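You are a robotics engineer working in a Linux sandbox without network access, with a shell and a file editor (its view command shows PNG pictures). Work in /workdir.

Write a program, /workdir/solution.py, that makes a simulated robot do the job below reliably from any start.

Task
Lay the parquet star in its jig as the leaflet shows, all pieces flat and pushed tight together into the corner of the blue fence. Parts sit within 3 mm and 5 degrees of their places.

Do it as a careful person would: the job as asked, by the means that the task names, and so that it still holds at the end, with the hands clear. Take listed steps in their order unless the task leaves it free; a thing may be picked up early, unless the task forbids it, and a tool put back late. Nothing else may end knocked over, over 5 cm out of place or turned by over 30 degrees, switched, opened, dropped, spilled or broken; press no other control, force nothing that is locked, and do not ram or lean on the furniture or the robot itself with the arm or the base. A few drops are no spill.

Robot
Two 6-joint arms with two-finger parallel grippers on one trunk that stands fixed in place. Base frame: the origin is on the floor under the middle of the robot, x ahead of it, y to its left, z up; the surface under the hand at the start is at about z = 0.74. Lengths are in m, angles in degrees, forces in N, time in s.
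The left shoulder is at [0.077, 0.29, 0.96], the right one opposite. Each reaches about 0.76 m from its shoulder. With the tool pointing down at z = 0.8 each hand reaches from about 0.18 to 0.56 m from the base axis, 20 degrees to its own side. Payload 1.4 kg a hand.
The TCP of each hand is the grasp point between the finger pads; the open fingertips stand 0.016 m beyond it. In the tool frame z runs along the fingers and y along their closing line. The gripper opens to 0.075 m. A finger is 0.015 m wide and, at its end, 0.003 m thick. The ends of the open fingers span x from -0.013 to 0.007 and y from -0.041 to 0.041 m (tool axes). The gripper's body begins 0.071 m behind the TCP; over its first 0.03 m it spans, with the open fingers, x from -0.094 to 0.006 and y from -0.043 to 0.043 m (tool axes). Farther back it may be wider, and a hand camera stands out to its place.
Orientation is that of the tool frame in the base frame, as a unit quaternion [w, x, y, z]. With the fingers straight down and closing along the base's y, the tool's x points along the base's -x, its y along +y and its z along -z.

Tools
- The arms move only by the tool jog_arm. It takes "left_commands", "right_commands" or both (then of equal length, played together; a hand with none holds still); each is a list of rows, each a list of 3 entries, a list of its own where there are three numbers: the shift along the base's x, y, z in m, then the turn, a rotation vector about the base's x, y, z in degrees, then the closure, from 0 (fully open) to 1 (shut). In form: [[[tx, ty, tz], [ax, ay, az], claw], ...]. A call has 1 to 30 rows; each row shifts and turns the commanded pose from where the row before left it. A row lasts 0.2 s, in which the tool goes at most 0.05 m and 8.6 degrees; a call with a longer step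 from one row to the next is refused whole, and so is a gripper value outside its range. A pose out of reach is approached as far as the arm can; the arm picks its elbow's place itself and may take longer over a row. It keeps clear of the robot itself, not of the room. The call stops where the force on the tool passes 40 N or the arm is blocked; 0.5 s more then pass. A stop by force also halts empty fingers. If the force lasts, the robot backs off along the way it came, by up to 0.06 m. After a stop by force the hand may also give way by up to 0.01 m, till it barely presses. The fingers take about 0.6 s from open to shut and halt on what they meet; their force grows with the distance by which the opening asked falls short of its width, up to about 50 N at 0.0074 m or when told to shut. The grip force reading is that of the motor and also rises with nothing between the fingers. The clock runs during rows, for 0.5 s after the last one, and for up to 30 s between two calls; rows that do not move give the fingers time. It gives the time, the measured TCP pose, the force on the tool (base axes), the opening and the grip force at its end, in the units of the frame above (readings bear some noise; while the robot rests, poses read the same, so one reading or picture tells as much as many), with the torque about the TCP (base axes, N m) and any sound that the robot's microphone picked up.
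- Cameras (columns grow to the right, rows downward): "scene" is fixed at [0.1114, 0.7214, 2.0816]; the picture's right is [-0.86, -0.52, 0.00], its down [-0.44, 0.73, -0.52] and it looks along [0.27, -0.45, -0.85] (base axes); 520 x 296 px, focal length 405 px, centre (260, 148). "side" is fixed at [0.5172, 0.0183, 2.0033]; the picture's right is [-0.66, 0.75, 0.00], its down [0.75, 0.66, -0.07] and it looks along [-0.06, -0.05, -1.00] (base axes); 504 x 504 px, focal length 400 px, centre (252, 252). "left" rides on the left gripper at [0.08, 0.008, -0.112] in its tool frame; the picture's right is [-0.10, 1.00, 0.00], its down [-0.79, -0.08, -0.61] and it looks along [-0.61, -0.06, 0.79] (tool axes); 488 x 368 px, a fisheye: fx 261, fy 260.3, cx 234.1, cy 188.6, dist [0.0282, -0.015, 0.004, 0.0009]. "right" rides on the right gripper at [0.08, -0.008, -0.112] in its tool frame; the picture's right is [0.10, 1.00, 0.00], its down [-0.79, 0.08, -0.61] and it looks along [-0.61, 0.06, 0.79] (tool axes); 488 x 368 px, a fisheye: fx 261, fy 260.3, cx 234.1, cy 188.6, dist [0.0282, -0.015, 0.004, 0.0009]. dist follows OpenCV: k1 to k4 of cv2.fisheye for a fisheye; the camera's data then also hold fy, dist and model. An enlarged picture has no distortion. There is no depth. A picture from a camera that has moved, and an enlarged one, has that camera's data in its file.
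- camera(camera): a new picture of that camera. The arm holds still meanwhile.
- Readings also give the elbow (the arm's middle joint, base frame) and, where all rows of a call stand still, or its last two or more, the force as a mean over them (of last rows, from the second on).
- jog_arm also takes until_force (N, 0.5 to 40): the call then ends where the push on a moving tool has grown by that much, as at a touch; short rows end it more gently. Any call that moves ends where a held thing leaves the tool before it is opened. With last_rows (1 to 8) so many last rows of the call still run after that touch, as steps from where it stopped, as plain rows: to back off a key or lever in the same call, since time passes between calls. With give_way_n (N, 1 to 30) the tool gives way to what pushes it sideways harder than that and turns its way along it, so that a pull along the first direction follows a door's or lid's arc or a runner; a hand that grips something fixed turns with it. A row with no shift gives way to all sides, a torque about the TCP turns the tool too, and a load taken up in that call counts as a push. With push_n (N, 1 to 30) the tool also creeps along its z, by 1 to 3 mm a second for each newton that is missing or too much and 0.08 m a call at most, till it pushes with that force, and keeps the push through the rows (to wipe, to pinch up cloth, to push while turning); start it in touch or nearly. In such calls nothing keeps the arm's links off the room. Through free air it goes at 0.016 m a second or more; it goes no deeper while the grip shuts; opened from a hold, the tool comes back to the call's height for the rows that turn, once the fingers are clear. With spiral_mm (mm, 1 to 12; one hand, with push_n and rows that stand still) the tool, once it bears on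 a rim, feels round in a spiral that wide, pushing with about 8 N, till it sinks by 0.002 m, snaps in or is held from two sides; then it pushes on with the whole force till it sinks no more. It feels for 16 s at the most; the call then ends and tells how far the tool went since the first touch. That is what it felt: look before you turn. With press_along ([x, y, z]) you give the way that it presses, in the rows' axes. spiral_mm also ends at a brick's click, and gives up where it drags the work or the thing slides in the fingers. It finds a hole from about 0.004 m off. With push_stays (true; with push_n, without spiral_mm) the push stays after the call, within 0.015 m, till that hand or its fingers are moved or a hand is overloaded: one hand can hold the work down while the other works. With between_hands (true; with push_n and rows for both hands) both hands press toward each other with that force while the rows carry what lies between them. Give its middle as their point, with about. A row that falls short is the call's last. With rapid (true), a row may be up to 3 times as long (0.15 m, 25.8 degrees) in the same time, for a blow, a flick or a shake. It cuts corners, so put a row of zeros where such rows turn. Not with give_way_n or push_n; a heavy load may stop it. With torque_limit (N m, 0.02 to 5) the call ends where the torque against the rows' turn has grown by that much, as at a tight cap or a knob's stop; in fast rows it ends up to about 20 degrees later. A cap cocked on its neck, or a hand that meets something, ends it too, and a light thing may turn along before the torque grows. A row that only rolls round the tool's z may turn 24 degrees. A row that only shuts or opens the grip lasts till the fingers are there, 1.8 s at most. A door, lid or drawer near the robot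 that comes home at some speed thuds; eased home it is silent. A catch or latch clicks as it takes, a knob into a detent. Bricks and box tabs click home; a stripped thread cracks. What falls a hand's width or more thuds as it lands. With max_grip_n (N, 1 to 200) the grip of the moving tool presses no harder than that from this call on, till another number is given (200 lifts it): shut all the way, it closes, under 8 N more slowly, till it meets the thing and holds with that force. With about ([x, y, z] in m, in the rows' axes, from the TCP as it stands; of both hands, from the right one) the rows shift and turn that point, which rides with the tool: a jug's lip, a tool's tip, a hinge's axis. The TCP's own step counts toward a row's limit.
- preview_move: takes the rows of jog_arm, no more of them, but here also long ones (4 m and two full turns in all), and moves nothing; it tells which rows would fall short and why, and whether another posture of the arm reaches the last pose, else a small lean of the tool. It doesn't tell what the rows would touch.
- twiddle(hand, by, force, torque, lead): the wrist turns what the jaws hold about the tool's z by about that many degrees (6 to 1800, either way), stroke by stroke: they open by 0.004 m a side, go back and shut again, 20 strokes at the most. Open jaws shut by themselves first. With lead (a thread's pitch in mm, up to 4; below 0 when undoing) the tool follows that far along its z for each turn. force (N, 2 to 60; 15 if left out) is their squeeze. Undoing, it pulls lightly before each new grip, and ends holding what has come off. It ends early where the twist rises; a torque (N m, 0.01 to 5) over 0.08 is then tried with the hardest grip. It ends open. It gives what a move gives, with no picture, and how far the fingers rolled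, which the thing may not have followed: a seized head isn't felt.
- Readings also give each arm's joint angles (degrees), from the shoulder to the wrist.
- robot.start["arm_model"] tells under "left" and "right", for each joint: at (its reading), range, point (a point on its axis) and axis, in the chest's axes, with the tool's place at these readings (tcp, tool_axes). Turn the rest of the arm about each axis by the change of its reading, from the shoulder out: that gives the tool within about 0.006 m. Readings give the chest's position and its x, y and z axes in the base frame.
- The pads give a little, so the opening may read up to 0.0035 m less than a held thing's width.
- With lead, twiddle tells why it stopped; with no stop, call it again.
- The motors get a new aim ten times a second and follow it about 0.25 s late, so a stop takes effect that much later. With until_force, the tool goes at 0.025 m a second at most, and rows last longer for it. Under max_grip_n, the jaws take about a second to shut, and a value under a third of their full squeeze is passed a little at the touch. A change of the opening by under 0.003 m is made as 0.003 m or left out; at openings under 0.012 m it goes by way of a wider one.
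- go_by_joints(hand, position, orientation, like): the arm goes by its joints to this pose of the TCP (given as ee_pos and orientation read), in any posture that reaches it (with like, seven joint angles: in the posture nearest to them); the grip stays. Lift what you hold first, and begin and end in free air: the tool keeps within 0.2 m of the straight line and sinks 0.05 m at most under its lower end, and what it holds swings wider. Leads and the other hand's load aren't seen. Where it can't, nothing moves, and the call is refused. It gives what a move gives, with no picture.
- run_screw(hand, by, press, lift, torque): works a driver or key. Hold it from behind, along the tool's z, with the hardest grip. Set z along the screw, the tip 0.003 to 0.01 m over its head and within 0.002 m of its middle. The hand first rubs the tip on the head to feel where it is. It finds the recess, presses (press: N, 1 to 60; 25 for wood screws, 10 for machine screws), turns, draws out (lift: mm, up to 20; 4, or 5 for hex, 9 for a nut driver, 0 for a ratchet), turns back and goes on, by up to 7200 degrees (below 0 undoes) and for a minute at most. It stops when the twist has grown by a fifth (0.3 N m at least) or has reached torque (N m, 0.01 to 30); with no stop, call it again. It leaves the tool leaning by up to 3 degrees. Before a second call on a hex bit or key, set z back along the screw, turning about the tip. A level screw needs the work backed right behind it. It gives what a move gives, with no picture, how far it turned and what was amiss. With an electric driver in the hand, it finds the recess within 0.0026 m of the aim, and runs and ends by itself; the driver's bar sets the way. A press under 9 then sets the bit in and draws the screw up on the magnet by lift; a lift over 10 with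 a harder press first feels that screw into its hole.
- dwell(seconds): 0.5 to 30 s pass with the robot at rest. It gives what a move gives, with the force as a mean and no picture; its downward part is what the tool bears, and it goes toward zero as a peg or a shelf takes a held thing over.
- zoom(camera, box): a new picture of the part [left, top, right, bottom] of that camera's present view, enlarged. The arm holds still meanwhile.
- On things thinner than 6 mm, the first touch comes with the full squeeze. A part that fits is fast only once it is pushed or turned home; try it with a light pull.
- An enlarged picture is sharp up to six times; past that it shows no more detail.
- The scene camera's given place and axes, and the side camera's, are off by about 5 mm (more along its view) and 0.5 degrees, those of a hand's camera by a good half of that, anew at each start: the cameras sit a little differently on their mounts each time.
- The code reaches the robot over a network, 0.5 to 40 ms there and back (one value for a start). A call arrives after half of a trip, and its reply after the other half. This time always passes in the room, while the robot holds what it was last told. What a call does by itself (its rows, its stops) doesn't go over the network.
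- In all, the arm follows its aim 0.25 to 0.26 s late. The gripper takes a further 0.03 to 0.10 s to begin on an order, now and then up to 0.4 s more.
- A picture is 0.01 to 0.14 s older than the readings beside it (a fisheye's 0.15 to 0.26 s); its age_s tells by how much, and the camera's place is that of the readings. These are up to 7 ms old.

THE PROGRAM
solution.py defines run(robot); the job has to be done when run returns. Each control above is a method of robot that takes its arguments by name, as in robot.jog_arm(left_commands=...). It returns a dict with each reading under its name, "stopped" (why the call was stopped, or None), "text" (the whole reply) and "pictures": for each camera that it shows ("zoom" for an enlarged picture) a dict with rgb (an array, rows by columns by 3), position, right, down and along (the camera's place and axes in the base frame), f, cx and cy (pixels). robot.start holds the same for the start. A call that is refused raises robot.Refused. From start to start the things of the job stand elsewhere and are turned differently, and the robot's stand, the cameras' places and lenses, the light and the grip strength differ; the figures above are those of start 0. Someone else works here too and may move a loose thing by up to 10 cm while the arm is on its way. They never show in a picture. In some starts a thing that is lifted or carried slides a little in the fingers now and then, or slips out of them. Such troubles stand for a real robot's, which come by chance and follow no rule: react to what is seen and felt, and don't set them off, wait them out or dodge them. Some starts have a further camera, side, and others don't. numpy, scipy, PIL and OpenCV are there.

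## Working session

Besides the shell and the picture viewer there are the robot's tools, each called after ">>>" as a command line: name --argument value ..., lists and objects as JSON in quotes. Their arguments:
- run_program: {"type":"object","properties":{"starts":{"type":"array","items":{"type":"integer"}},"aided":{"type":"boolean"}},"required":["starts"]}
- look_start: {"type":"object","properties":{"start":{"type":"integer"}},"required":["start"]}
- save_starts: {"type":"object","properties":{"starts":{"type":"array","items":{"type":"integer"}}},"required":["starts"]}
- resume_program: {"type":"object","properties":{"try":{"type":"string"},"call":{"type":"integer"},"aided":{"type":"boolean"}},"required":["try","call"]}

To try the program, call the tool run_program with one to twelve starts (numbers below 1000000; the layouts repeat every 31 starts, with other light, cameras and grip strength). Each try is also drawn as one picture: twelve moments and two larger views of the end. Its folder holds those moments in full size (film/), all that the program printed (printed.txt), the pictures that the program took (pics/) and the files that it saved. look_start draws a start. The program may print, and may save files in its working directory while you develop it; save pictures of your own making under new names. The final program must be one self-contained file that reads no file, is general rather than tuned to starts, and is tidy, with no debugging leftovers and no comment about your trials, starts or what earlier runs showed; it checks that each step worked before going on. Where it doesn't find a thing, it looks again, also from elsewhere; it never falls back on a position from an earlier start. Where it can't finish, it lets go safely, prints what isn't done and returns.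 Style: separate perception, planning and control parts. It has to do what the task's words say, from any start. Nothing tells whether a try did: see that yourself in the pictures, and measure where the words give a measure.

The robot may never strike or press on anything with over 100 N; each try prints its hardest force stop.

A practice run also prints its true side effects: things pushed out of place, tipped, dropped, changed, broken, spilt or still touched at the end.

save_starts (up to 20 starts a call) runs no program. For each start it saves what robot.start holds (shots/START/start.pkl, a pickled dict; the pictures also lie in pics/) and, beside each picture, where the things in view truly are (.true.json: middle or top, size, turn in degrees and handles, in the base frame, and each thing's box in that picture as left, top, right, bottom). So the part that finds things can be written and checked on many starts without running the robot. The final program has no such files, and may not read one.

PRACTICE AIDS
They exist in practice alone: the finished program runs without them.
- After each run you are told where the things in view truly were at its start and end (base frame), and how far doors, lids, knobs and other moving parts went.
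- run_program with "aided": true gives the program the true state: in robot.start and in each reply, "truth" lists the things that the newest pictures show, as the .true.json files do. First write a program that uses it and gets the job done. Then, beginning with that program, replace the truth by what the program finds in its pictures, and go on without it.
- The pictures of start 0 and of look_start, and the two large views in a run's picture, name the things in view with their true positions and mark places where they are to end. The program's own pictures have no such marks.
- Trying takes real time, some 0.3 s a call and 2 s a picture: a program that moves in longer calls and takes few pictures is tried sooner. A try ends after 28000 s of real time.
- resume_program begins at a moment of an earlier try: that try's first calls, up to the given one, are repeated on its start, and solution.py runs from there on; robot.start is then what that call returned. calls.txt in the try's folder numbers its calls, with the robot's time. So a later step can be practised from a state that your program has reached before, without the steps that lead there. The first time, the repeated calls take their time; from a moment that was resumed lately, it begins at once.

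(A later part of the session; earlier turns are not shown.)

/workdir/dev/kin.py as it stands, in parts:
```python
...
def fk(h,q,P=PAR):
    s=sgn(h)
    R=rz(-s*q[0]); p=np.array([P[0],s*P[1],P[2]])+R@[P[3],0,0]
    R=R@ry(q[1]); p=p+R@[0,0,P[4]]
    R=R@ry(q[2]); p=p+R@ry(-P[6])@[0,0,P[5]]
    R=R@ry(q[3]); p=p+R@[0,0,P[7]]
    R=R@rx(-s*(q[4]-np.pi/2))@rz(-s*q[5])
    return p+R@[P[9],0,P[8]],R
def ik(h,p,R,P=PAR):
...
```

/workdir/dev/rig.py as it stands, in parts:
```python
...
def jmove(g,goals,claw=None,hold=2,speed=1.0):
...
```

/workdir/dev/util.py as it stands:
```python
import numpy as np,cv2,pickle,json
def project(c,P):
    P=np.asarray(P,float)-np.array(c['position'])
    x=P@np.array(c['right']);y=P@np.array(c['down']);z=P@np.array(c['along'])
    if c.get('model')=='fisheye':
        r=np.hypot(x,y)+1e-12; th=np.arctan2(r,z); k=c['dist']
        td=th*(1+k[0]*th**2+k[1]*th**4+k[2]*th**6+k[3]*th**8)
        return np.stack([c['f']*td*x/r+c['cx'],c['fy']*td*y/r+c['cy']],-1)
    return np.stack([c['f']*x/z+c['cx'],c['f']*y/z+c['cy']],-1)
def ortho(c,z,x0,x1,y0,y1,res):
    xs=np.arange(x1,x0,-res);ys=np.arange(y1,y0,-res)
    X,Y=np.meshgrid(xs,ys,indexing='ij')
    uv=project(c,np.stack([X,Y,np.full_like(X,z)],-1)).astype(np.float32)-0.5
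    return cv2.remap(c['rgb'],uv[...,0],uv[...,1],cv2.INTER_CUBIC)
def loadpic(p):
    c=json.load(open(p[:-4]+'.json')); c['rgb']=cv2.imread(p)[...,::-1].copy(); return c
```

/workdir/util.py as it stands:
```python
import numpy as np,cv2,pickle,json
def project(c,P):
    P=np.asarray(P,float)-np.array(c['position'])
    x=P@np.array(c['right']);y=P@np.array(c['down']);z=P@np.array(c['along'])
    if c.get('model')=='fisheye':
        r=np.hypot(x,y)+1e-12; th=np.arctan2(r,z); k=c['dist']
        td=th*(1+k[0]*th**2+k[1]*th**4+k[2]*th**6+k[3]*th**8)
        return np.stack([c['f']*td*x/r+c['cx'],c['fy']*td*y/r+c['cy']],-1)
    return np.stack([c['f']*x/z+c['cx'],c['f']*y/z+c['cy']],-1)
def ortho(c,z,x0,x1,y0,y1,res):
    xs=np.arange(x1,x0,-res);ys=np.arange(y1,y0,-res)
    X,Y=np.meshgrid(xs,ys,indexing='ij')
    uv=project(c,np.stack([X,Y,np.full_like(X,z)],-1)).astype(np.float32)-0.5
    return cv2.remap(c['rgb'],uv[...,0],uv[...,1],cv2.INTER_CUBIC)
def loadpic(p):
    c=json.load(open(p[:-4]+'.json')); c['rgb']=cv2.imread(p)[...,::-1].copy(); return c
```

```bash
cd /workdir; ls; ls dev runs; cat solution.py; cat dev/rig.py; cat dev/kin.py
```

```text
dev
peek.py
pics
runs
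shots
solution.py
start0
util.py
dev:
__pycache__
kin.py
rig.py
t1.py
t10.py
t2.py
t3.py
t4.py
t5.py
t6.py
t7.py
t8.py
t9.py
trk.py
util.py

runs:
003_start0
004_start6
005_start6
006_start6
007_start6
008_start6
009_start6
010_start0
010_start2
010_start4
010_start40
010_start5
010_start9
import sys,time; sys.path.insert(0,'/workdir/dev')
from rig import *
D=np.radians
def run(robot):
    g=Rig(robot); t0=time.time(); H=(('left',1),('right',-1))
    def go(x,y,z,head,tilt,roll=0,tag='survey'):
        jmove(g,{h:ik(h,np.array([x,y*s,z]),toolR(D(head*s),D(tilt),D(roll*s))) for h,s in H})
        for h,s in H: g.shot(h,None,tag)
    go(.28,.36,.98,0,0)
    g.shot('scene',None,'scene')
    go(.36,.24,.98,-55,8)
    go(.48,.24,.95,-90,5)
    for h,s in H: g.shot(h,[134,100,334,300],'finger')
    go(.36,.36,.96,0,0)
    go(.47,.36,.96,0,8)
    go(.59,.36,.96,0,24)
    go(.46,.20,.86,-40,20)
    go(.33,.17,.93,-10,0)
    jmove(g,{h:ik(h,np.array([.28,.36*s,.98]),toolR(0)) for h,s in H},claw=1,hold=3)
    for h,s in H: g.shot(h,[134,100,334,300],'shut')
    cam='side' if 'side' in robot.start['pictures'] else 'scene'
    uv=project(robot.start['pictures'][cam],[.8,0,.85]); g.shot(cam,[uv[0]-90,uv[1]-90,uv[0]+90,uv[1]+90],'leaflet')
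    g.save(); print(cam,t0,time.time()-t0)
import numpy as np,pickle,time
from kin import *
from util import project
class Rig:
    def __init__(s,robot):
        s.r=robot; s.last=robot.start; s.log=[]; s.claw={'left':0,'right':0}
        s.cmd={h:s.pose(h) for h in('left','right')}
    def pose(s,h): return np.array(s.last[h+'_ee_pos']),quat2R(s.last[h+'_orientation'])
    def move(s,h,p,R,claw=None,step=0.04,rstep=7.5,hold=0,**kw):
        p0,R0=s.cmd[h]; claw=s.claw[h] if claw is None else claw; s.claw[h]=claw
        d=np.array(p)-p0; w=Rot.from_matrix(R@R0.T).as_rotvec(degrees=True)
        n=max(1,int(np.ceil(max(np.linalg.norm(d)/step,np.linalg.norm(w)/rstep))))
        rows=[[list(d/n),list(w/n),claw]]*n+[[[0,0,0],[0,0,0],claw]]*hold
        while rows:
            s.last=s.r.jog_arm(**{h+'_commands':rows[:30]},**kw); rows=rows[30:]
            if s.last['stopped']: print('STOPPED',s.last['stopped']); break
        s.cmd[h]=(np.array(p,float),R)
        pm,Rm=s.pose(h)
        print(h,'t',s.last['time'],'cmd',np.round(p,4),'err mm',((pm-p)*1e3).round(1),'deg',Rot.from_matrix(Rm@R.T).as_rotvec(degrees=True).round(1),'q',s.last[h+'_joint angles'],'F',s.last[h+'_contact_force'],'w',s.last[h+'_gripper_width'])
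        return s.last
    def shot(s,cam,box=None,tag=''):
        r=s.r.camera(camera=cam) if box is None else s.r.zoom(camera=cam,box=[int(b) for b in box])
        c=list(r['pictures'].values())[0]
        s.log.append(dict(cam=cam,box=box,pic=c,tag=tag,read={k:v for k,v in s.last.items() if k not in('pictures','text')},truth=r.get('truth'),cmd=dict(s.cmd)))
        return c
    def save(s): pickle.dump(s.log,open('log.pkl','wb'))
def jmove(g,goals,claw=None,hold=2,speed=1.0):
    q0={h:ik(h,*g.cmd[h]) for h in goals}
    dq=max(np.degrees(np.abs((goals[h]-q0[h])*[1.3,1.3,1,.7,.7,.5]).max()) for h in goals)
    n=int(np.ceil(max(3,np.sqrt(dq)*1.4,dq/4)/speed)); t=np.arange(n+1)/n; s=t**3*(10-15*t+6*t*t); kw={}
    for h in goals:
        if claw is not None: g.claw[h]=claw
        P=[g.cmd[h]]+[fk(h,q0[h]+k*(goals[h]-q0[h])) for k in s[1:]]
        kw[h+'_commands']=[[list(b[0]-a[0]),list(Rot.from_matrix(b[1]@a[1].T).as_rotvec(degrees=True)),g.claw[h]] for a,b in zip(P,P[1:])]+[[[0,0,0],[0,0,0],g.claw[h]]]*hold
        g.cmd[h]=P[-1]
    for i in range(0,n+hold,30):
        g.last=g.r.jog_arm(**{k:v[i:i+30] for k,v in kw.items()})
        if g.last['stopped']: print('STOP',g.last['stopped'])
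import numpy as np
from scipy.spatial.transform import Rotation as Rot
PAR=np.array([0.06,0.3,0.96,0.02,0.264,0.2523,np.radians(13.76),0.0739,0.1663,0.044])
def rz(a): c,s=np.cos(a),np.sin(a); return np.array([[c,-s,0],[s,c,0],[0,0,1.]])
def ry(a): c,s=np.cos(a),np.sin(a); return np.array([[c,0,s],[0,1,0],[-s,0,c]])
def rx(a): c,s=np.cos(a),np.sin(a); return np.array([[1,0,0],[0,c,-s],[0,s,c]])
def sgn(h): return 1 if h=='left' else -1
def fk(h,q,P=PAR):
    s=sgn(h)
    R=rz(-s*q[0]); p=np.array([P[0],s*P[1],P[2]])+R@[P[3],0,0]
    R=R@ry(q[1]); p=p+R@[0,0,P[4]]
    R=R@ry(q[2]); p=p+R@ry(-P[6])@[0,0,P[5]]
    R=R@ry(q[3]); p=p+R@[0,0,P[7]]
    R=R@rx(-s*(q[4]-np.pi/2))@rz(-s*q[5])
    return p+R@[P[9],0,P[8]],R
def ik(h,p,R,P=PAR):
    s=sgn(h)
    w=p-R@[P[9],0,P[8]]-[P[0],s*P[1],P[2]]
    az=np.arctan2(w[1],w[0]); L=rz(-az)@R; w=rz(-az)@w
    pitch=np.arctan2(L[0,2],L[2,2])%(2*np.pi)
    M=ry(-pitch)@L
    side=np.arctan2(-M[1,2],M[2,2]); roll=np.arctan2(-M[0,1],M[0,0])
    r=w[0]-P[3]-P[7]*np.sin(pitch); z=w[2]-P[7]*np.cos(pitch)
    c=(r*r+z*z-P[4]**2-P[5]**2)/(2*P[4]*P[5])
    if abs(c)>1: return None
    b=np.arccos(c); q2=np.arctan2(r,z)-np.arctan2(P[5]*np.sin(b),P[4]+P[5]*c)
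    q3=b+P[6]
    return np.array([-s*az,q2,q3,pitch-q2-q3,np.pi/2-s*side,-s*roll])
def quat2R(q): return Rot.from_quat([q[1],q[2],q[3],q[0]]).as_matrix()
def R2quat(R): q=Rot.from_matrix(R).as_quat(); return [q[3],q[0],q[1],q[2]]
def joints(r,h): q=np.radians(r[h+'_joint angles']); return q[[0,1,3,4,5,6]]
def toolR(head,tilt=0,roll=0):
    "tool leaning outward along heading by tilt, then rolled about its z"
    return rz(head)@ry(np.pi-tilt)@rz(roll)
```

```bash
cd /workdir; cat dev/trk.py; cat dev/util.py; cat dev/t5.py; cat dev/t7.py
```

```text
import numpy as np,cv2
from kin import *
TABLE=0.74; THICK=0.019; A=0.055; BW=0.028
FIELD=A*(2+2**.5); FULL=FIELD+2*BW
c_,s_=A*np.cos(np.pi/8),A*np.sin(np.pi/8); h_=A/2**.5
SHAPE=dict(diamond=[(c_,0),(0,s_),(-c_,0),(0,-s_)],square=[(A/2,A/2),(-A/2,A/2),(-A/2,-A/2),(A/2,-A/2)],
 triangle=[(-h_,-h_/2),(h_,-h_/2),(0,h_/2)],strip=[(-FULL/2,-BW/2),(FULL/2,-BW/2),(FIELD/2,BW/2),(-FIELD/2,BW/2)])
def rotv(w): return cv2.Rodrigues(np.asarray(w,float))[0]
class Cam:
    def __init__(s,pic):
        s.rgb=pic['rgb']; s.p=np.array(pic['position'],float)
        u,_,v=np.linalg.svd(np.stack([pic['right'],pic['down'],pic['along']],1)); s.R=u@v
        s.f=np.array([pic['f'],pic.get('fy',pic['f'])]); s.c=np.array([pic['cx'],pic['cy']])-0.5
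        s.k=pic['dist'] if pic.get('model')=='fisheye' else None
        g=np.log(s.rgb.astype(np.float32)+12)
        s.feat=cv2.GaussianBlur(np.dstack([g.mean(2),2.5*(g[...,0]-g[...,1]),2.0*((g[...,0]+g[...,1])/2-g[...,2])]),(0,0),0.7)
    def pix(s,X):
        if s.k is None: return X[...,:2]/np.maximum(X[...,2:],1e-4)*s.f+s.c
        r=np.hypot(X[...,0],X[...,1])+1e-12; t=np.arctan2(r,X[...,2]); u=t*t
        return X[...,:2]*(t*(1+u*(s.k[0]+u*(s.k[1]+u*(s.k[2]+u*s.k[3]))))/r)[...,None]*s.f+s.c
    def project(s,P): return s.pix((P-s.p)@s.R)
    def sample(s,uv,img=None):
        uv=uv.astype(np.float32); sh=uv.shape[:-1]; uv=uv.reshape(sh[0],-1,2)
        o=cv2.remap(s.feat if img is None else img,uv[...,0],uv[...,1],cv2.INTER_LINEAR,borderMode=cv2.BORDER_REPLICATE)
        return o.reshape(sh+(-1,))
class Prism:
    def __init__(s,poly,z0,z1,pose=(0,0,0)): s.poly=np.array(poly,float); s.z0=z0; s.z1=z1; s.pose=np.array(pose,float)
    def xy(s): return s.poly@rz(s.pose[2])[:2,:2].T+s.pose[:2]
    def planes(s):
        a=s.xy(); e=np.roll(a,-1,0)-a; n=np.c_[e[:,1],-e[:,0],0*e[:,0]]/np.linalg.norm(e,axis=1)[:,None]
        return np.vstack([n,[0,0,1],[0,0,-1]]),np.r_[(n[:,:2]*a).sum(1),s.z1,-s.z0]
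    def edges(s,eye,step):
        a=s.xy(); b=np.roll(a,-1,0); n,d=s.planes(); front=(n@eye>d)[:-2]; segs=[]
        for i in range(len(a)):
            segs.append((np.r_[a[i],s.z1],np.r_[b[i],s.z1],2 if front[i] else 0))
            if front[i]: segs.append((np.r_[a[i],s.z0],np.r_[b[i],s.z0],1))
            if front[i]!=front[i-1]: segs.append((np.r_[a[i],s.z0],np.r_[a[i],s.z1],3))
        P,T,K=[],[],[]
        for u,v,k in segs:
            l=np.linalg.norm(v-u); m=max(1,int(l/step)); t=(np.arange(m)+.5)/m
            P.append(u+t[:,None]*(v-u)); T.append(np.tile((v-u)/l,(m,1))); K.append(np.full(m,k))
        return np.vstack(P),np.vstack(T),np.concatenate(K)
def hidden(P,eye,hulls,eps=3e-4):
    out=np.zeros(len(P),bool); D=eye-P
    for n,d in hulls:
        a=P@n.T-d+eps; b=D@n.T; t=-a/np.where(abs(b)<1e-12,1e-12,b)
        out|=np.maximum(np.where(b<0,t,-9).max(1),0)<np.minimum(np.where(b>=0,t,9).min(1),1)
    return out
def box(x0,x1,y0,y1): return [(x0,y0),(x1,y0),(x1,y1),(x0,y1)]
def normals(cam,P,T):
    uv=cam.project(P); t=cam.project(P+1e-4*T)-uv; t/=np.linalg.norm(t,axis=1)[:,None]+1e-12
    return uv,t,np.c_[t[:,1],-t[:,0]]
def profile(cam,uv,t,n,reach):
    s=np.arange(-reach-1,reach+1.01,0.5)
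    g=cam.sample(uv[:,None,None]+s[None,:,None,None]*n[:,None,None]+np.array([-2,-1,0,1,2.])[None,None,:,None]*t[:,None,None]).mean(2)
    return s[2:-2],np.linalg.norm(g[:,4:]-g[:,:-4],axis=2)
def peaks(s,e,sig):
    pk=(e[:,1:-1]>=e[:,:-2])&(e[:,1:-1]>e[:,2:])
    sc=pk*np.sqrt(e[:,1:-1])*np.exp(-.5*(s[1:-1]/sig)**2); j=sc.argmax(1)+1; i=np.arange(len(e))
    a,b,c=e[i,j-1],e[i,j],e[i,j+1]
    return s[j]+0.25*(a-c)/np.minimum(a-2*b+c,-1e-6),b*(sc.max(1)>0)
def tensor(cam,sig):
    gx=cv2.Sobel(cam.feat,cv2.CV_32F,1,0)/4; gy=cv2.Sobel(cam.feat,cv2.CV_32F,0,1)/4
    xx,xy,yy=(gx*gx).sum(2),(gx*gy).sum(2),(gy*gy).sum(2); m=xx+yy+0.15**2
    return cv2.GaussianBlur(np.dstack([(xx-yy)/m,2*xy/m]),(0,0),sig)
def coarse(cam,P,T,deg=7):
    J=tensor(cam,2.0); best=(-1e9,None); R0=cam.R; r=cam.f[0]*np.radians(deg); g=np.arange(-r,r,2.5); sh=np.stack(np.meshgrid(g,g),-1).reshape(-1,2)
    for roll in np.radians(np.arange(-4.5,4.6,1.5)):
        cam.R=R0@rz(roll); uv,t,n=normals(cam,P,T); w=np.c_[n[:,0]**2-n[:,1]**2,2*n[:,0]*n[:,1]]
        sc=(cam.sample(uv[:,None]+sh[None],J)*w[:,None]).sum((0,2)); j=sc.argmax()
        if sc[j]>best[0]: best=(sc[j],cam.R@rotv([sh[j,1]/cam.f[0],-sh[j,0]/cam.f[0],0]))
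    cam.R=best[1]
def fitcam(cam,P,T,reaches,prior=(0.02,0.1)):
    for reach in reaches:
        uv,t,n=normals(cam,P,T); off,e=peaks(*profile(cam,uv,t,n,reach),reach*.7); w0=e**2/(e**2+.1**2)
        X=(P-cam.p)@cam.R
        J=np.stack([((cam.pix(X-1e-5*v)-uv)*n).sum(1)/1e-5 for v in np.eye(3)]+[((cam.pix(X-1e-5*np.cross(v,X))-uv)*n).sum(1)/1e-5 for v in np.eye(3)],1)
        x=np.zeros(6); sc=max(reach/5,.5)
        for it in range(6):
            r=off-J@x; w=w0/(1+(r/sc)**2)**(1 if it<2 else 2); H=J.T@(J*w[:,None])+np.diag([prior[0]**-2]*3+[prior[1]**-2]*3); x=np.linalg.solve(H,J.T@(w*off))
        cam.p=cam.p+cam.R@x[:3]; cam.R=cam.R@rotv(x[3:])
    return r,w,H,uv+off[:,None]*n,n
import numpy as np,cv2,pickle,json
def project(c,P):
    P=np.asarray(P,float)-np.array(c['position'])
    x=P@np.array(c['right']);y=P@np.array(c['down']);z=P@np.array(c['along'])
    if c.get('model')=='fisheye':
        r=np.hypot(x,y)+1e-12; th=np.arctan2(r,z); k=c['dist']
        td=th*(1+k[0]*th**2+k[1]*th**4+k[2]*th**6+k[3]*th**8)
        return np.stack([c['f']*td*x/r+c['cx'],c['fy']*td*y/r+c['cy']],-1)
    return np.stack([c['f']*x/z+c['cx'],c['f']*y/z+c['cy']],-1)
def ortho(c,z,x0,x1,y0,y1,res):
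    xs=np.arange(x1,x0,-res);ys=np.arange(y1,y0,-res)
    X,Y=np.meshgrid(xs,ys,indexing='ij')
    uv=project(c,np.stack([X,Y,np.full_like(X,z)],-1)).astype(np.float32)-0.5
    return cv2.remap(c['rgb'],uv[...,0],uv[...,1],cv2.INTER_CUBIC)
def loadpic(p):
    c=json.load(open(p[:-4]+'.json')); c['rgb']=cv2.imread(p)[...,::-1].copy(); return c
import sys; sys.path.insert(0,'/workdir/dev')
from trk import *
import pickle,json
from scipy.spatial import ConvexHull
L=[l for l in pickle.load(open('/workdir/runs/007_start6/log.pkl','rb')) if l['tag'] in('jigfull','jig')]
tr=json.load(open('/workdir/shots/6/pics/000_side.true.json'))['things']
def hull(pts): e=ConvexHull(pts).equations; return e[:,:3],-e[:,3]
def grip(w):
    out=[hull([(x,y,z) for x in(-.1,.012) for y in(-.09,.09) for z in(-.066,-.2)])]
    for s in(1,-1):
        out.append(hull([(x,s*(w/2+y),z) for x,y,z in [(-.015,-.003,.02),(.01,-.003,.02),(-.015,.006,.02),(.01,.006,.02),(.01,-.003,-.07),(.01,.04,-.07),(-.08,-.003,-.07),(-.08,.04,-.07)]]))
    return out
def jig(pose,zb,zf):
    return [Prism(box(-.264,.02,-.264,.02),TABLE,zb,pose),Prism(box(0,.02,-.264,.02),zb,zf,pose),Prism(box(-.264,0,0,.02),zb,zf,pose)]
if __name__=='__main__':
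  ims=[];out=[]
  for l in L[::2]:
    h=l['cam']; cam=Cam(l['pic']); q=joints(l['read'],h); p,R=fk(h,q)
    S=jig((.640,.111,0),.75,.764)+[Prism(SHAPE[t['name'].split()[-1]],TABLE,TABLE+THICK,(t['centre'][0],t['centre'][1],np.radians(t['yaw']))) for t in tr]
    mp,mR=R.T@(cam.p-p),R.T@cam.R; p0,R0=cam.p.copy(),cam.R.copy()
    for rep in range(3):
        Rt=cam.R@mR.T; pt=cam.p-Rt@mp
        E=[s.edges(cam.p,.005) for s in S]; P,T,K=[np.concatenate(x) for x in zip(*E)]; O=np.concatenate([np.full(len(e[0]),i) for i,e in enumerate(E)])
        uv=cam.project(P); ok=~hidden(P,cam.p,[s.planes() for s in S])&~hidden((P-pt)@Rt,mp,grip(l['read'][h+'_gripper_width']))&(uv>5).all(1)&(uv<np.array(cam.rgb.shape[1::-1])-6).all(1)&(K!=2)
        P,T,K,O=P[ok],T[ok],K[ok],O[ok]
        if rep==0: coarse(cam,P,T)
        else: r,w,H,m,n=fitcam(cam,P,T,[10,8,6,5] if rep==1 else [4,3,3])
    Rt=cam.R@mR.T; pt=cam.p-Rt@mp
    print(h,np.degrees(q).round(0),'dp',((pt-p)*1e3).round(1),'dR tool',Rot.from_matrix(R.T@Rt).as_rotvec(degrees=True).round(2),'inl %.2f'%(w>.4).mean())
    im=cam.rgb[...,::-1].copy()
    for u in cam.project(P): cv2.circle(im,tuple(np.round(u).astype(int)),0,(0,255,255))
    ims.append(im); out.append((h,q,pt,Rt,H,(w>.4).mean()))
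  cv2.imwrite('/tmp/a.png',np.vstack([np.hstack(ims[j:j+4]) for j in(0,4,24)]))
  pickle.dump(out,open('/tmp/fit.pkl','wb'))
import sys; sys.path.insert(0,'/workdir/dev')
from trk import *
import pickle
from scipy.optimize import least_squares
np.set_printoptions(suppress=True,linewidth=160)
old=pickle.load(open('/tmp/fit2.pkl','rb'))
def tau(h,q):
    a2=np.sin(q[1]); a3=np.sin(q[1]+q[2]-PAR[6]); a4=np.sin(q[1]+q[2]+q[3])
    t4=.12*1.3*a4; t3=t4+.25*2.0*a3; t2=t3+.264*3.2*a2
    return np.array([t2,t3,t4])
def model(o,k):
    h,q=o[:2]; qq=q+k[:6]; qq[1:4]+=k[6:9]*tau(h,q); p,R=fk(h,qq)
    p=p+R@(o[8]+k[9:12]); R=R@o[9]@rotv(k[12:15])
    b=np.array([.06,.3*sgn(h),.96]); B=rotv(k[18:21])
    return B@(p-b)+b+k[15:18],B@R
for h in('left','right'):
  O=[o for o in old if o[0]==h and o[5]>.88]
  def err(k): return np.array([np.r_[(o[6]-model(o,k)[0])*1e3,Rot.from_matrix(o[7]@model(o,k)[1].T).as_rotvec(degrees=True)] for o in O])
  for name,sg in(('off',[.1]*6+[1e-6]*3+[.003]*3+[.006]*3+[1e-6]*6),('off+sag',[.1]*9+[.003]*3+[.006]*3+[1e-6]*6),('all',[.1]*9+[.003]*3+[.006]*3+[.01]*3+[.02]*3)):
    sg=np.array(sg); k=least_squares(lambda z:np.r_[(err(z*sg)/[.5,.5,.5,.15,.15,.15]).ravel(),z],np.zeros(21),loss='soft_l1').x*sg
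    print(h,name,len(O),err(k).std(0).round(2),'\n  ',np.degrees(k[:9]).round(2),(k[9:12]*1e3).round(1),np.degrees(k[12:15]).round(2),(k[15:18]*1e3).round(1),np.degrees(k[18:]).round(2))
  for o,e in list(zip(O,err(k)))[:16]:
    qq=ik(h,o[2],o[3]); print(np.degrees(o[1]).round(0),e.round(2),np.degrees(qq-o[1]).round(2))
```

```bash
cd /workdir; cat > dev/rig_patch.py <<'EOF'
import re
s=open('/workdir/dev/rig.py').read()
i=s.index('def jmove')
s=s[:i]+'''def jmove(g,goals,claw=None,hold=2,speed=1.0,**extra):
    q0={h:ik(h,*g.cmd[h]) for h in goals}
    dq=max(np.degrees(np.abs((goals[h]-q0[h])*[1.3,1.3,1,.7,.7,.5]).max()) for h in goals)
    n=int(np.ceil(max(3,np.sqrt(dq)*1.4,dq/4)/speed))
    if claw is not None:
        for h in goals: g.claw[h]=claw
    while True:
        t=np.arange(n+1)/n; s=t**3*(10-15*t+6*t*t); kw={}; end={}; big=0
        for h in goals:
            P=[g.cmd[h]]+[fk(h,q0[h]+k*(goals[h]-q0[h])) for k in s[1:]]
            rows=[[list(b[0]-a[0]),list(Rot.from_matrix(b[1]@a[1].T).as_rotvec(degrees=True)),g.claw[h]] for a,b in zip(P,P[1:])]
            big=max(big,max(max(np.linalg.norm(r[0])/.048,np.linalg.norm(r[1])/8.4) for r in rows))
            kw[h+'_commands']=rows+[[[0,0,0],[0,0,0],g.claw[h]]]*hold; end[h]=P[-1]
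        if big<1: break
        n+=1
    g.cmd.update(end)
    for i in range(0,n+hold,30):
        g.last=g.r.jog_arm(**{k:v[i:i+30] for k,v in kw.items()},**extra)
        if g.last['stopped']: print('STOP',g.last['stopped'])
'''
open('/workdir/dev/rig.py','w').write(s)
EOF
python dev/rig_patch.py; rm dev/rig_patch.py
```

```text
(no output)
```

>>> run_program --starts '[0]'

```text
start 0: the program ran to its end; ended at 32 s after 31 calls; force stops 0; side effects: none; picture: runs/011_start0/film.png
truly, at the start (base frame, m): maple diamond middle [0.348, 0.192, 0.749], turned -89.0 degrees; walnut diamond middle [0.294, -0.284, 0.749], turned -91.0 degrees; maple diamond middle [0.3, -0.109, 0.749], turned -67.0 degrees; walnut diamond middle [0.452, -0.273, 0.749], turned -81.0 degrees; maple diamond middle [0.326, -0.421, 0.749], turned -84.0 degrees; walnut diamond middle [0.294, 0.362, 0.749], turned -44.0 degrees; maple diamond middle [0.39, -0.42, 0.749], turned -92.0 degrees; walnut diamond middle [0.405, 0.343, 0.749], turned -89.0 degrees; oak square middle [0.423, 0.159, 0.749], turned -91.0 degrees; cherry triangle middle [0.48, 0.324, 0.749], turned 0.0 degrees; ash border strip middle [0.551, 0.271, 0.749], turned -90.0 degrees; oak square middle [0.571, -0.252, 0.749], turned -137.0 degrees; cherry triangle middle [0.477, -0.382, 0.749], turned -25.0 degrees; ash border strip middle [0.562, -0.43, 0.749], turned 91.0 degrees; oak square middle [0.467, 0.24, 0.749], turned -103.0 degrees; cherry triangle middle [0.509, 0.457, 0.749], turned -157.0 degrees
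truly, at the end (base frame, m): maple diamond middle [0.348, 0.192, 0.749], turned -89.0 degrees; walnut diamond middle [0.294, -0.284, 0.749], turned -91.0 degrees; maple diamond middle [0.3, -0.109, 0.749], turned -67.0 degrees; walnut diamond middle [0.452, -0.273, 0.749], turned -81.0 degrees; maple diamond middle [0.326, -0.421, 0.749], turned -84.0 degrees; walnut diamond middle [0.294, 0.362, 0.749], turned -44.0 degrees; maple diamond middle [0.39, -0.42, 0.749], turned -92.0 degrees; walnut diamond middle [0.405, 0.343, 0.749], turned -89.0 degrees; oak square middle [0.423, 0.159, 0.749], turned -91.0 degrees; cherry triangle middle [0.48, 0.324, 0.749], turned 0.0 degrees; ash border strip middle [0.551, 0.271, 0.749], turned -90.0 degrees; oak square middle [0.571, -0.252, 0.749], turned -137.0 degrees; cherry triangle middle [0.477, -0.382, 0.749], turned -25.0 degrees; ash border strip middle [0.562, -0.43, 0.749], turned 91.0 degrees; oak square middle [0.467, 0.24, 0.749], turned -103.0 degrees; cherry triangle middle [0.509, 0.457, 0.749], turned -157.0 degrees
side 1798390460.4749517 33.06011343002319
```

>>> run_program --starts '[2,4,9,40]'

```text
start 2: the program ran to its end; ended at 32 s after 31 calls; force stops 0; side effects: none; picture: runs/012_start2/film.png
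truly, at the start (base frame, m): maple diamond middle [0.322, 0.235, 0.749], turned -94.0 degrees; walnut diamond middle [0.303, -0.312, 0.749], turned -85.0 degrees; maple diamond middle [0.302, -0.038, 0.749], turned 116.0 degrees; walnut diamond middle [0.394, -0.263, 0.749], turned -72.0 degrees; maple diamond middle [0.317, -0.453, 0.749], turned -97.0 degrees; walnut diamond middle [0.404, 0.508, 0.749], turned 60.0 degrees; maple diamond middle [0.407, -0.394, 0.749], turned -78.0 degrees; walnut diamond middle [0.38, 0.357, 0.749], turned -71.0 degrees; oak square middle [0.465, 0.187, 0.749], turned -109.0 degrees; cherry triangle middle [0.774, 0.312, 0.749], turned -56.0 degrees; ash border strip middle [0.552, 0.319, 0.749], turned -90.0 degrees; oak square middle [0.486, -0.218, 0.749], turned -96.0 degrees; cherry triangle middle [0.694, -0.406, 0.749], turned -39.0 degrees; ash border strip middle [0.572, -0.299, 0.749], turned -93.0 degrees; oak square middle [0.477, 0.312, 0.749], turned -35.0 degrees; cherry triangle middle [0.284, 0.389, 0.749], turned -174.0 degrees
truly, at the end (base frame, m): maple diamond middle [0.322, 0.235, 0.749], turned -94.0 degrees; walnut diamond middle [0.303, -0.312, 0.749], turned -85.0 degrees; maple diamond middle [0.302, -0.038, 0.749], turned 116.0 degrees; walnut diamond middle [0.394, -0.263, 0.749], turned -72.0 degrees; maple diamond middle [0.317, -0.453, 0.749], turned -97.0 degrees; walnut diamond middle [0.404, 0.508, 0.749], turned 60.0 degrees; maple diamond middle [0.407, -0.394, 0.749], turned -78.0 degrees; walnut diamond middle [0.38, 0.357, 0.749], turned -71.0 degrees; oak square middle [0.465, 0.187, 0.749], turned -109.0 degrees; cherry triangle middle [0.774, 0.312, 0.749], turned -56.0 degrees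; ash border strip middle [0.552, 0.319, 0.749], turned -90.0 degrees; oak square middle [0.486, -0.218, 0.749], turned -96.0 degrees; cherry triangle middle [0.694, -0.406, 0.749], turned -39.0 degrees; ash border strip middle [0.572, -0.299, 0.749], turned -93.0 degrees; oak square middle [0.477, 0.312, 0.749], turned -35.0 degrees; cherry triangle middle [0.284, 0.389, 0.749], turned -174.0 degrees
side 1798390529.9703577 36.313252449035645

start 4: the program ran to its end; ended at 31 s after 31 calls; force stops 0; side effects: none; picture: runs/012_start4/film.png
truly, at the start (base frame, m): maple diamond middle [0.206, 0.086, 0.749], turned 78.0 degrees; walnut diamond middle [0.291, -0.19, 0.749], turned -96.0 degrees; maple diamond middle [0.286, 0.566, 0.749], turned 12.0 degrees; walnut diamond middle [0.409, -0.163, 0.749], turned 15.0 degrees; maple diamond middle [0.293, -0.362, 0.749], turned -75.0 degrees; walnut diamond middle [0.52, 0.535, 0.749], turned 14.0 degrees; maple diamond middle [0.401, -0.476, 0.749], turned 77.0 degrees; walnut diamond middle [0.248, 0.367, 0.749], turned -107.0 degrees; oak square middle [0.45, 0.251, 0.749], turned -18.0 degrees; cherry triangle middle [0.663, 0.319, 0.749], turned -30.0 degrees; ash border strip middle [0.515, 0.355, 0.749], turned -90.0 degrees; oak square middle [0.602, 0.127, 0.749], turned 76.0 degrees; cherry triangle middle [0.451, -0.267, 0.749], turned 99.0 degrees; ash border strip middle [0.522, -0.242, 0.749], turned -93.0 degrees; oak square middle [0.424, 0.382, 0.749], turned -31.0 degrees; cherry triangle middle [0.305, 0.259, 0.749], turned 163.0 degrees
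truly, at the end (base frame, m): maple diamond middle [0.206, 0.086, 0.749], turned 78.0 degrees; walnut diamond middle [0.291, -0.19, 0.749], turned -96.0 degrees; maple diamond middle [0.286, 0.566, 0.749], turned 12.0 degrees; walnut diamond middle [0.409, -0.163, 0.749], turned 15.0 degrees; maple diamond middle [0.293, -0.362, 0.749], turned -75.0 degrees; walnut diamond middle [0.52, 0.535, 0.749], turned 14.0 degrees; maple diamond middle [0.401, -0.476, 0.749], turned 77.0 degrees; walnut diamond middle [0.248, 0.367, 0.749], turned -107.0 degrees; oak square middle [0.45, 0.251, 0.749], turned -18.0 degrees; cherry triangle middle [0.663, 0.319, 0.749], turned -30.0 degrees; ash border strip middle [0.515, 0.355, 0.749], turned -90.0 degrees; oak square middle [0.602, 0.127, 0.749], turned 76.0 degrees; cherry triangle middle [0.451, -0.267, 0.749], turned 99.0 degrees; ash border strip middle [0.522, -0.242, 0.749], turned -93.0 degrees; oak square middle [0.424, 0.382, 0.749], turned -31.0 degrees; cherry triangle middle [0.305, 0.259, 0.749], turned 163.0 degrees
side 1798390530.4653215 32.065709590911865

start 9: the program crashed; ended at 31 s after 31 calls; force stops 0; side effects: none; picture: runs/012_start9/film.png
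truly, at the start (base frame, m): maple diamond middle [0.217, 0.041, 0.749], turned 65.0 degrees; walnut diamond middle [0.23, -0.316, 0.749], turned -93.0 degrees; maple diamond middle [0.429, 0.18, 0.749], turned -120.0 degrees; walnut diamond middle [0.398, -0.38, 0.749], turned -180.0 degrees; maple diamond middle [0.349, -0.474, 0.749], turned 33.0 degrees; walnut diamond middle [0.269, 0.375, 0.749], turned -2.0 degrees; maple diamond middle [0.439, -0.474, 0.749], turned 90.0 degrees; walnut diamond middle [0.348, 0.272, 0.749], turned -90.0 degrees; oak square middle [0.241, -0.062, 0.749], turned 175.0 degrees; cherry triangle middle [0.45, 0.281, 0.749], turned -164.0 degrees; ash border strip middle [0.527, 0.217, 0.749], turned -91.0 degrees; oak square middle [0.344, -0.302, 0.749], turned -100.0 degrees; cherry triangle middle [0.316, -0.61, 0.749], turned 128.0 degrees; ash border strip middle [0.507, -0.418, 0.749], turned -95.0 degrees; oak square middle [0.257, 0.21, 0.749], turned 59.0 degrees; cherry triangle middle [0.44, 0.378, 0.749], turned -47.0 degrees
truly, at the end (base frame, m): maple diamond middle [0.217, 0.041, 0.749], turned 65.0 degrees; walnut diamond middle [0.23, -0.316, 0.749], turned -93.0 degrees; maple diamond middle [0.429, 0.18, 0.749], turned -120.0 degrees; walnut diamond middle [0.398, -0.38, 0.749], turned -180.0 degrees; maple diamond middle [0.349, -0.474, 0.749], turned 33.0 degrees; walnut diamond middle [0.269, 0.375, 0.749], turned -2.0 degrees; maple diamond middle [0.439, -0.474, 0.749], turned 90.0 degrees; walnut diamond middle [0.348, 0.272, 0.749], turned -90.0 degrees; oak square middle [0.241, -0.062, 0.749], turned 175.0 degrees; cherry triangle middle [0.45, 0.281, 0.749], turned -164.0 degrees; ash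 border strip middle [0.527, 0.217, 0.749], turned -91.0 degrees; oak square middle [0.344, -0.302, 0.749], turned -100.0 degrees; cherry triangle middle [0.316, -0.61, 0.749], turned 128.0 degrees; ash border strip middle [0.507, -0.418, 0.749], turned -95.0 degrees; oak square middle [0.257, 0.21, 0.749], turned 59.0 degrees; cherry triangle middle [0.44, 0.378, 0.749], turned -47.0 degrees
Traceback (most recent call last):
  File "solution.py", line 22, in run
    uv=project(robot.start['pictures'][cam],[.8,0,.85]); g.shot(cam,[uv[0]-90,uv[1]-90,uv[0]+90,uv[1]+90],'leaflet')
                                                         ~~~~~~^^^^^^^^^^^^^^^^^^^^^^^^^^^^^^^^^^^^^^^^^^^^^^^^^^^^^
  File "/workdir/dev/rig.py", line 22, in shot
    r=s.r.camera(camera=cam) if box is None else s.r.zoom(camera=cam,box=[int(b) for b in box])
                                                 ~~~~~~~~^^^^^^^^^^^^^^^^^^^^^^^^^^^^^^^^^^^^^^
Refused: -21 is not a number from 0 to 504

start 40: the program ran to its end; ended at 33 s after 31 calls; force stops 0; side effects: none; picture: runs/012_start40/film.png
truly, at the start (base frame, m): maple diamond middle [0.217, 0.041, 0.749], turned 65.0 degrees; walnut diamond middle [0.23, -0.316, 0.749], turned -93.0 degrees; maple diamond middle [0.429, 0.18, 0.749], turned -120.0 degrees; walnut diamond middle [0.398, -0.38, 0.749], turned -180.0 degrees; maple diamond middle [0.349, -0.474, 0.749], turned 33.0 degrees; walnut diamond middle [0.269, 0.375, 0.749], turned -2.0 degrees; maple diamond middle [0.439, -0.474, 0.749], turned 90.0 degrees; walnut diamond middle [0.348, 0.272, 0.749], turned -90.0 degrees; oak square middle [0.241, -0.062, 0.749], turned 175.0 degrees; cherry triangle middle [0.45, 0.281, 0.749],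 turned -164.0 degrees; ash border strip middle [0.527, 0.217, 0.749], turned -91.0 degrees; oak square middle [0.344, -0.302, 0.749], turned -100.0 degrees; cherry triangle middle [0.316, -0.61, 0.749], turned 128.0 degrees; ash border strip middle [0.507, -0.418, 0.749], turned -95.0 degrees; oak square middle [0.257, 0.21, 0.749], turned 59.0 degrees; cherry triangle middle [0.44, 0.378, 0.749], turned -47.0 degrees
truly, at the end (base frame, m): maple diamond middle [0.217, 0.041, 0.749], turned 65.0 degrees; walnut diamond middle [0.23, -0.316, 0.749], turned -93.0 degrees; maple diamond middle [0.429, 0.18, 0.749], turned -120.0 degrees; walnut diamond middle [0.398, -0.38, 0.749], turned -180.0 degrees; maple diamond middle [0.349, -0.474, 0.749], turned 33.0 degrees; walnut diamond middle [0.269, 0.375, 0.749], turned -2.0 degrees; maple diamond middle [0.439, -0.474, 0.749], turned 90.0 degrees; walnut diamond middle [0.348, 0.272, 0.749], turned -90.0 degrees; oak square middle [0.241, -0.062, 0.749], turned 175.0 degrees; cherry triangle middle [0.45, 0.281, 0.749], turned -164.0 degrees; ash border strip middle [0.527, 0.217, 0.749], turned -91.0 degrees; oak square middle [0.344, -0.302, 0.749], turned -100.0 degrees; cherry triangle middle [0.316, -0.61, 0.749], turned 128.0 degrees; ash border strip middle [0.507, -0.418, 0.749], turned -95.0 degrees; oak square middle [0.257, 0.21, 0.749], turned 59.0 degrees; cherry triangle middle [0.44, 0.378, 0.749], turned -47.0 degrees
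side 1798390530.9592745 34.67266893386841
```

```bash
cd /workdir; cat > dev/view.py <<'EOF'
import sys,pickle,cv2,numpy as np
def mosaic(ims,cols,size=None,out='/tmp/a.png'):
    if size: ims=[cv2.resize(i,size,interpolation=cv2.INTER_AREA) for i in ims]
    H=max(i.shape[0] for i in ims); W=max(i.shape[1] for i in ims)
    ims=[np.pad(i,((0,H-i.shape[0]),(0,W-i.shape[1]),(0,0))) for i in ims]
    while len(ims)%cols: ims.append(0*ims[0])
    cv2.imwrite(out,np.vstack([np.hstack(ims[j:j+cols]) for j in range(0,len(ims),cols)])[...,::-1])
EOF
python -c "
import sys; sys.path.insert(0,'dev')
from view import *
ims=[]
for d in ['011_start0','012_start2','012_start4','012_start40']:
    L=pickle.load(open('runs/%s/log.pkl'%d,'rb')); ims+=[l['pic']['rgb'] for l in L if l['tag']=='leaflet']
mosaic(ims,4)
L=pickle.load(open('runs/012_start2/log.pkl','rb'))
mosaic([l['pic']['rgb'] for l in L if l['tag']=='survey'],4,out='/tmp/b.png')
"
```

```text
(no output)
```

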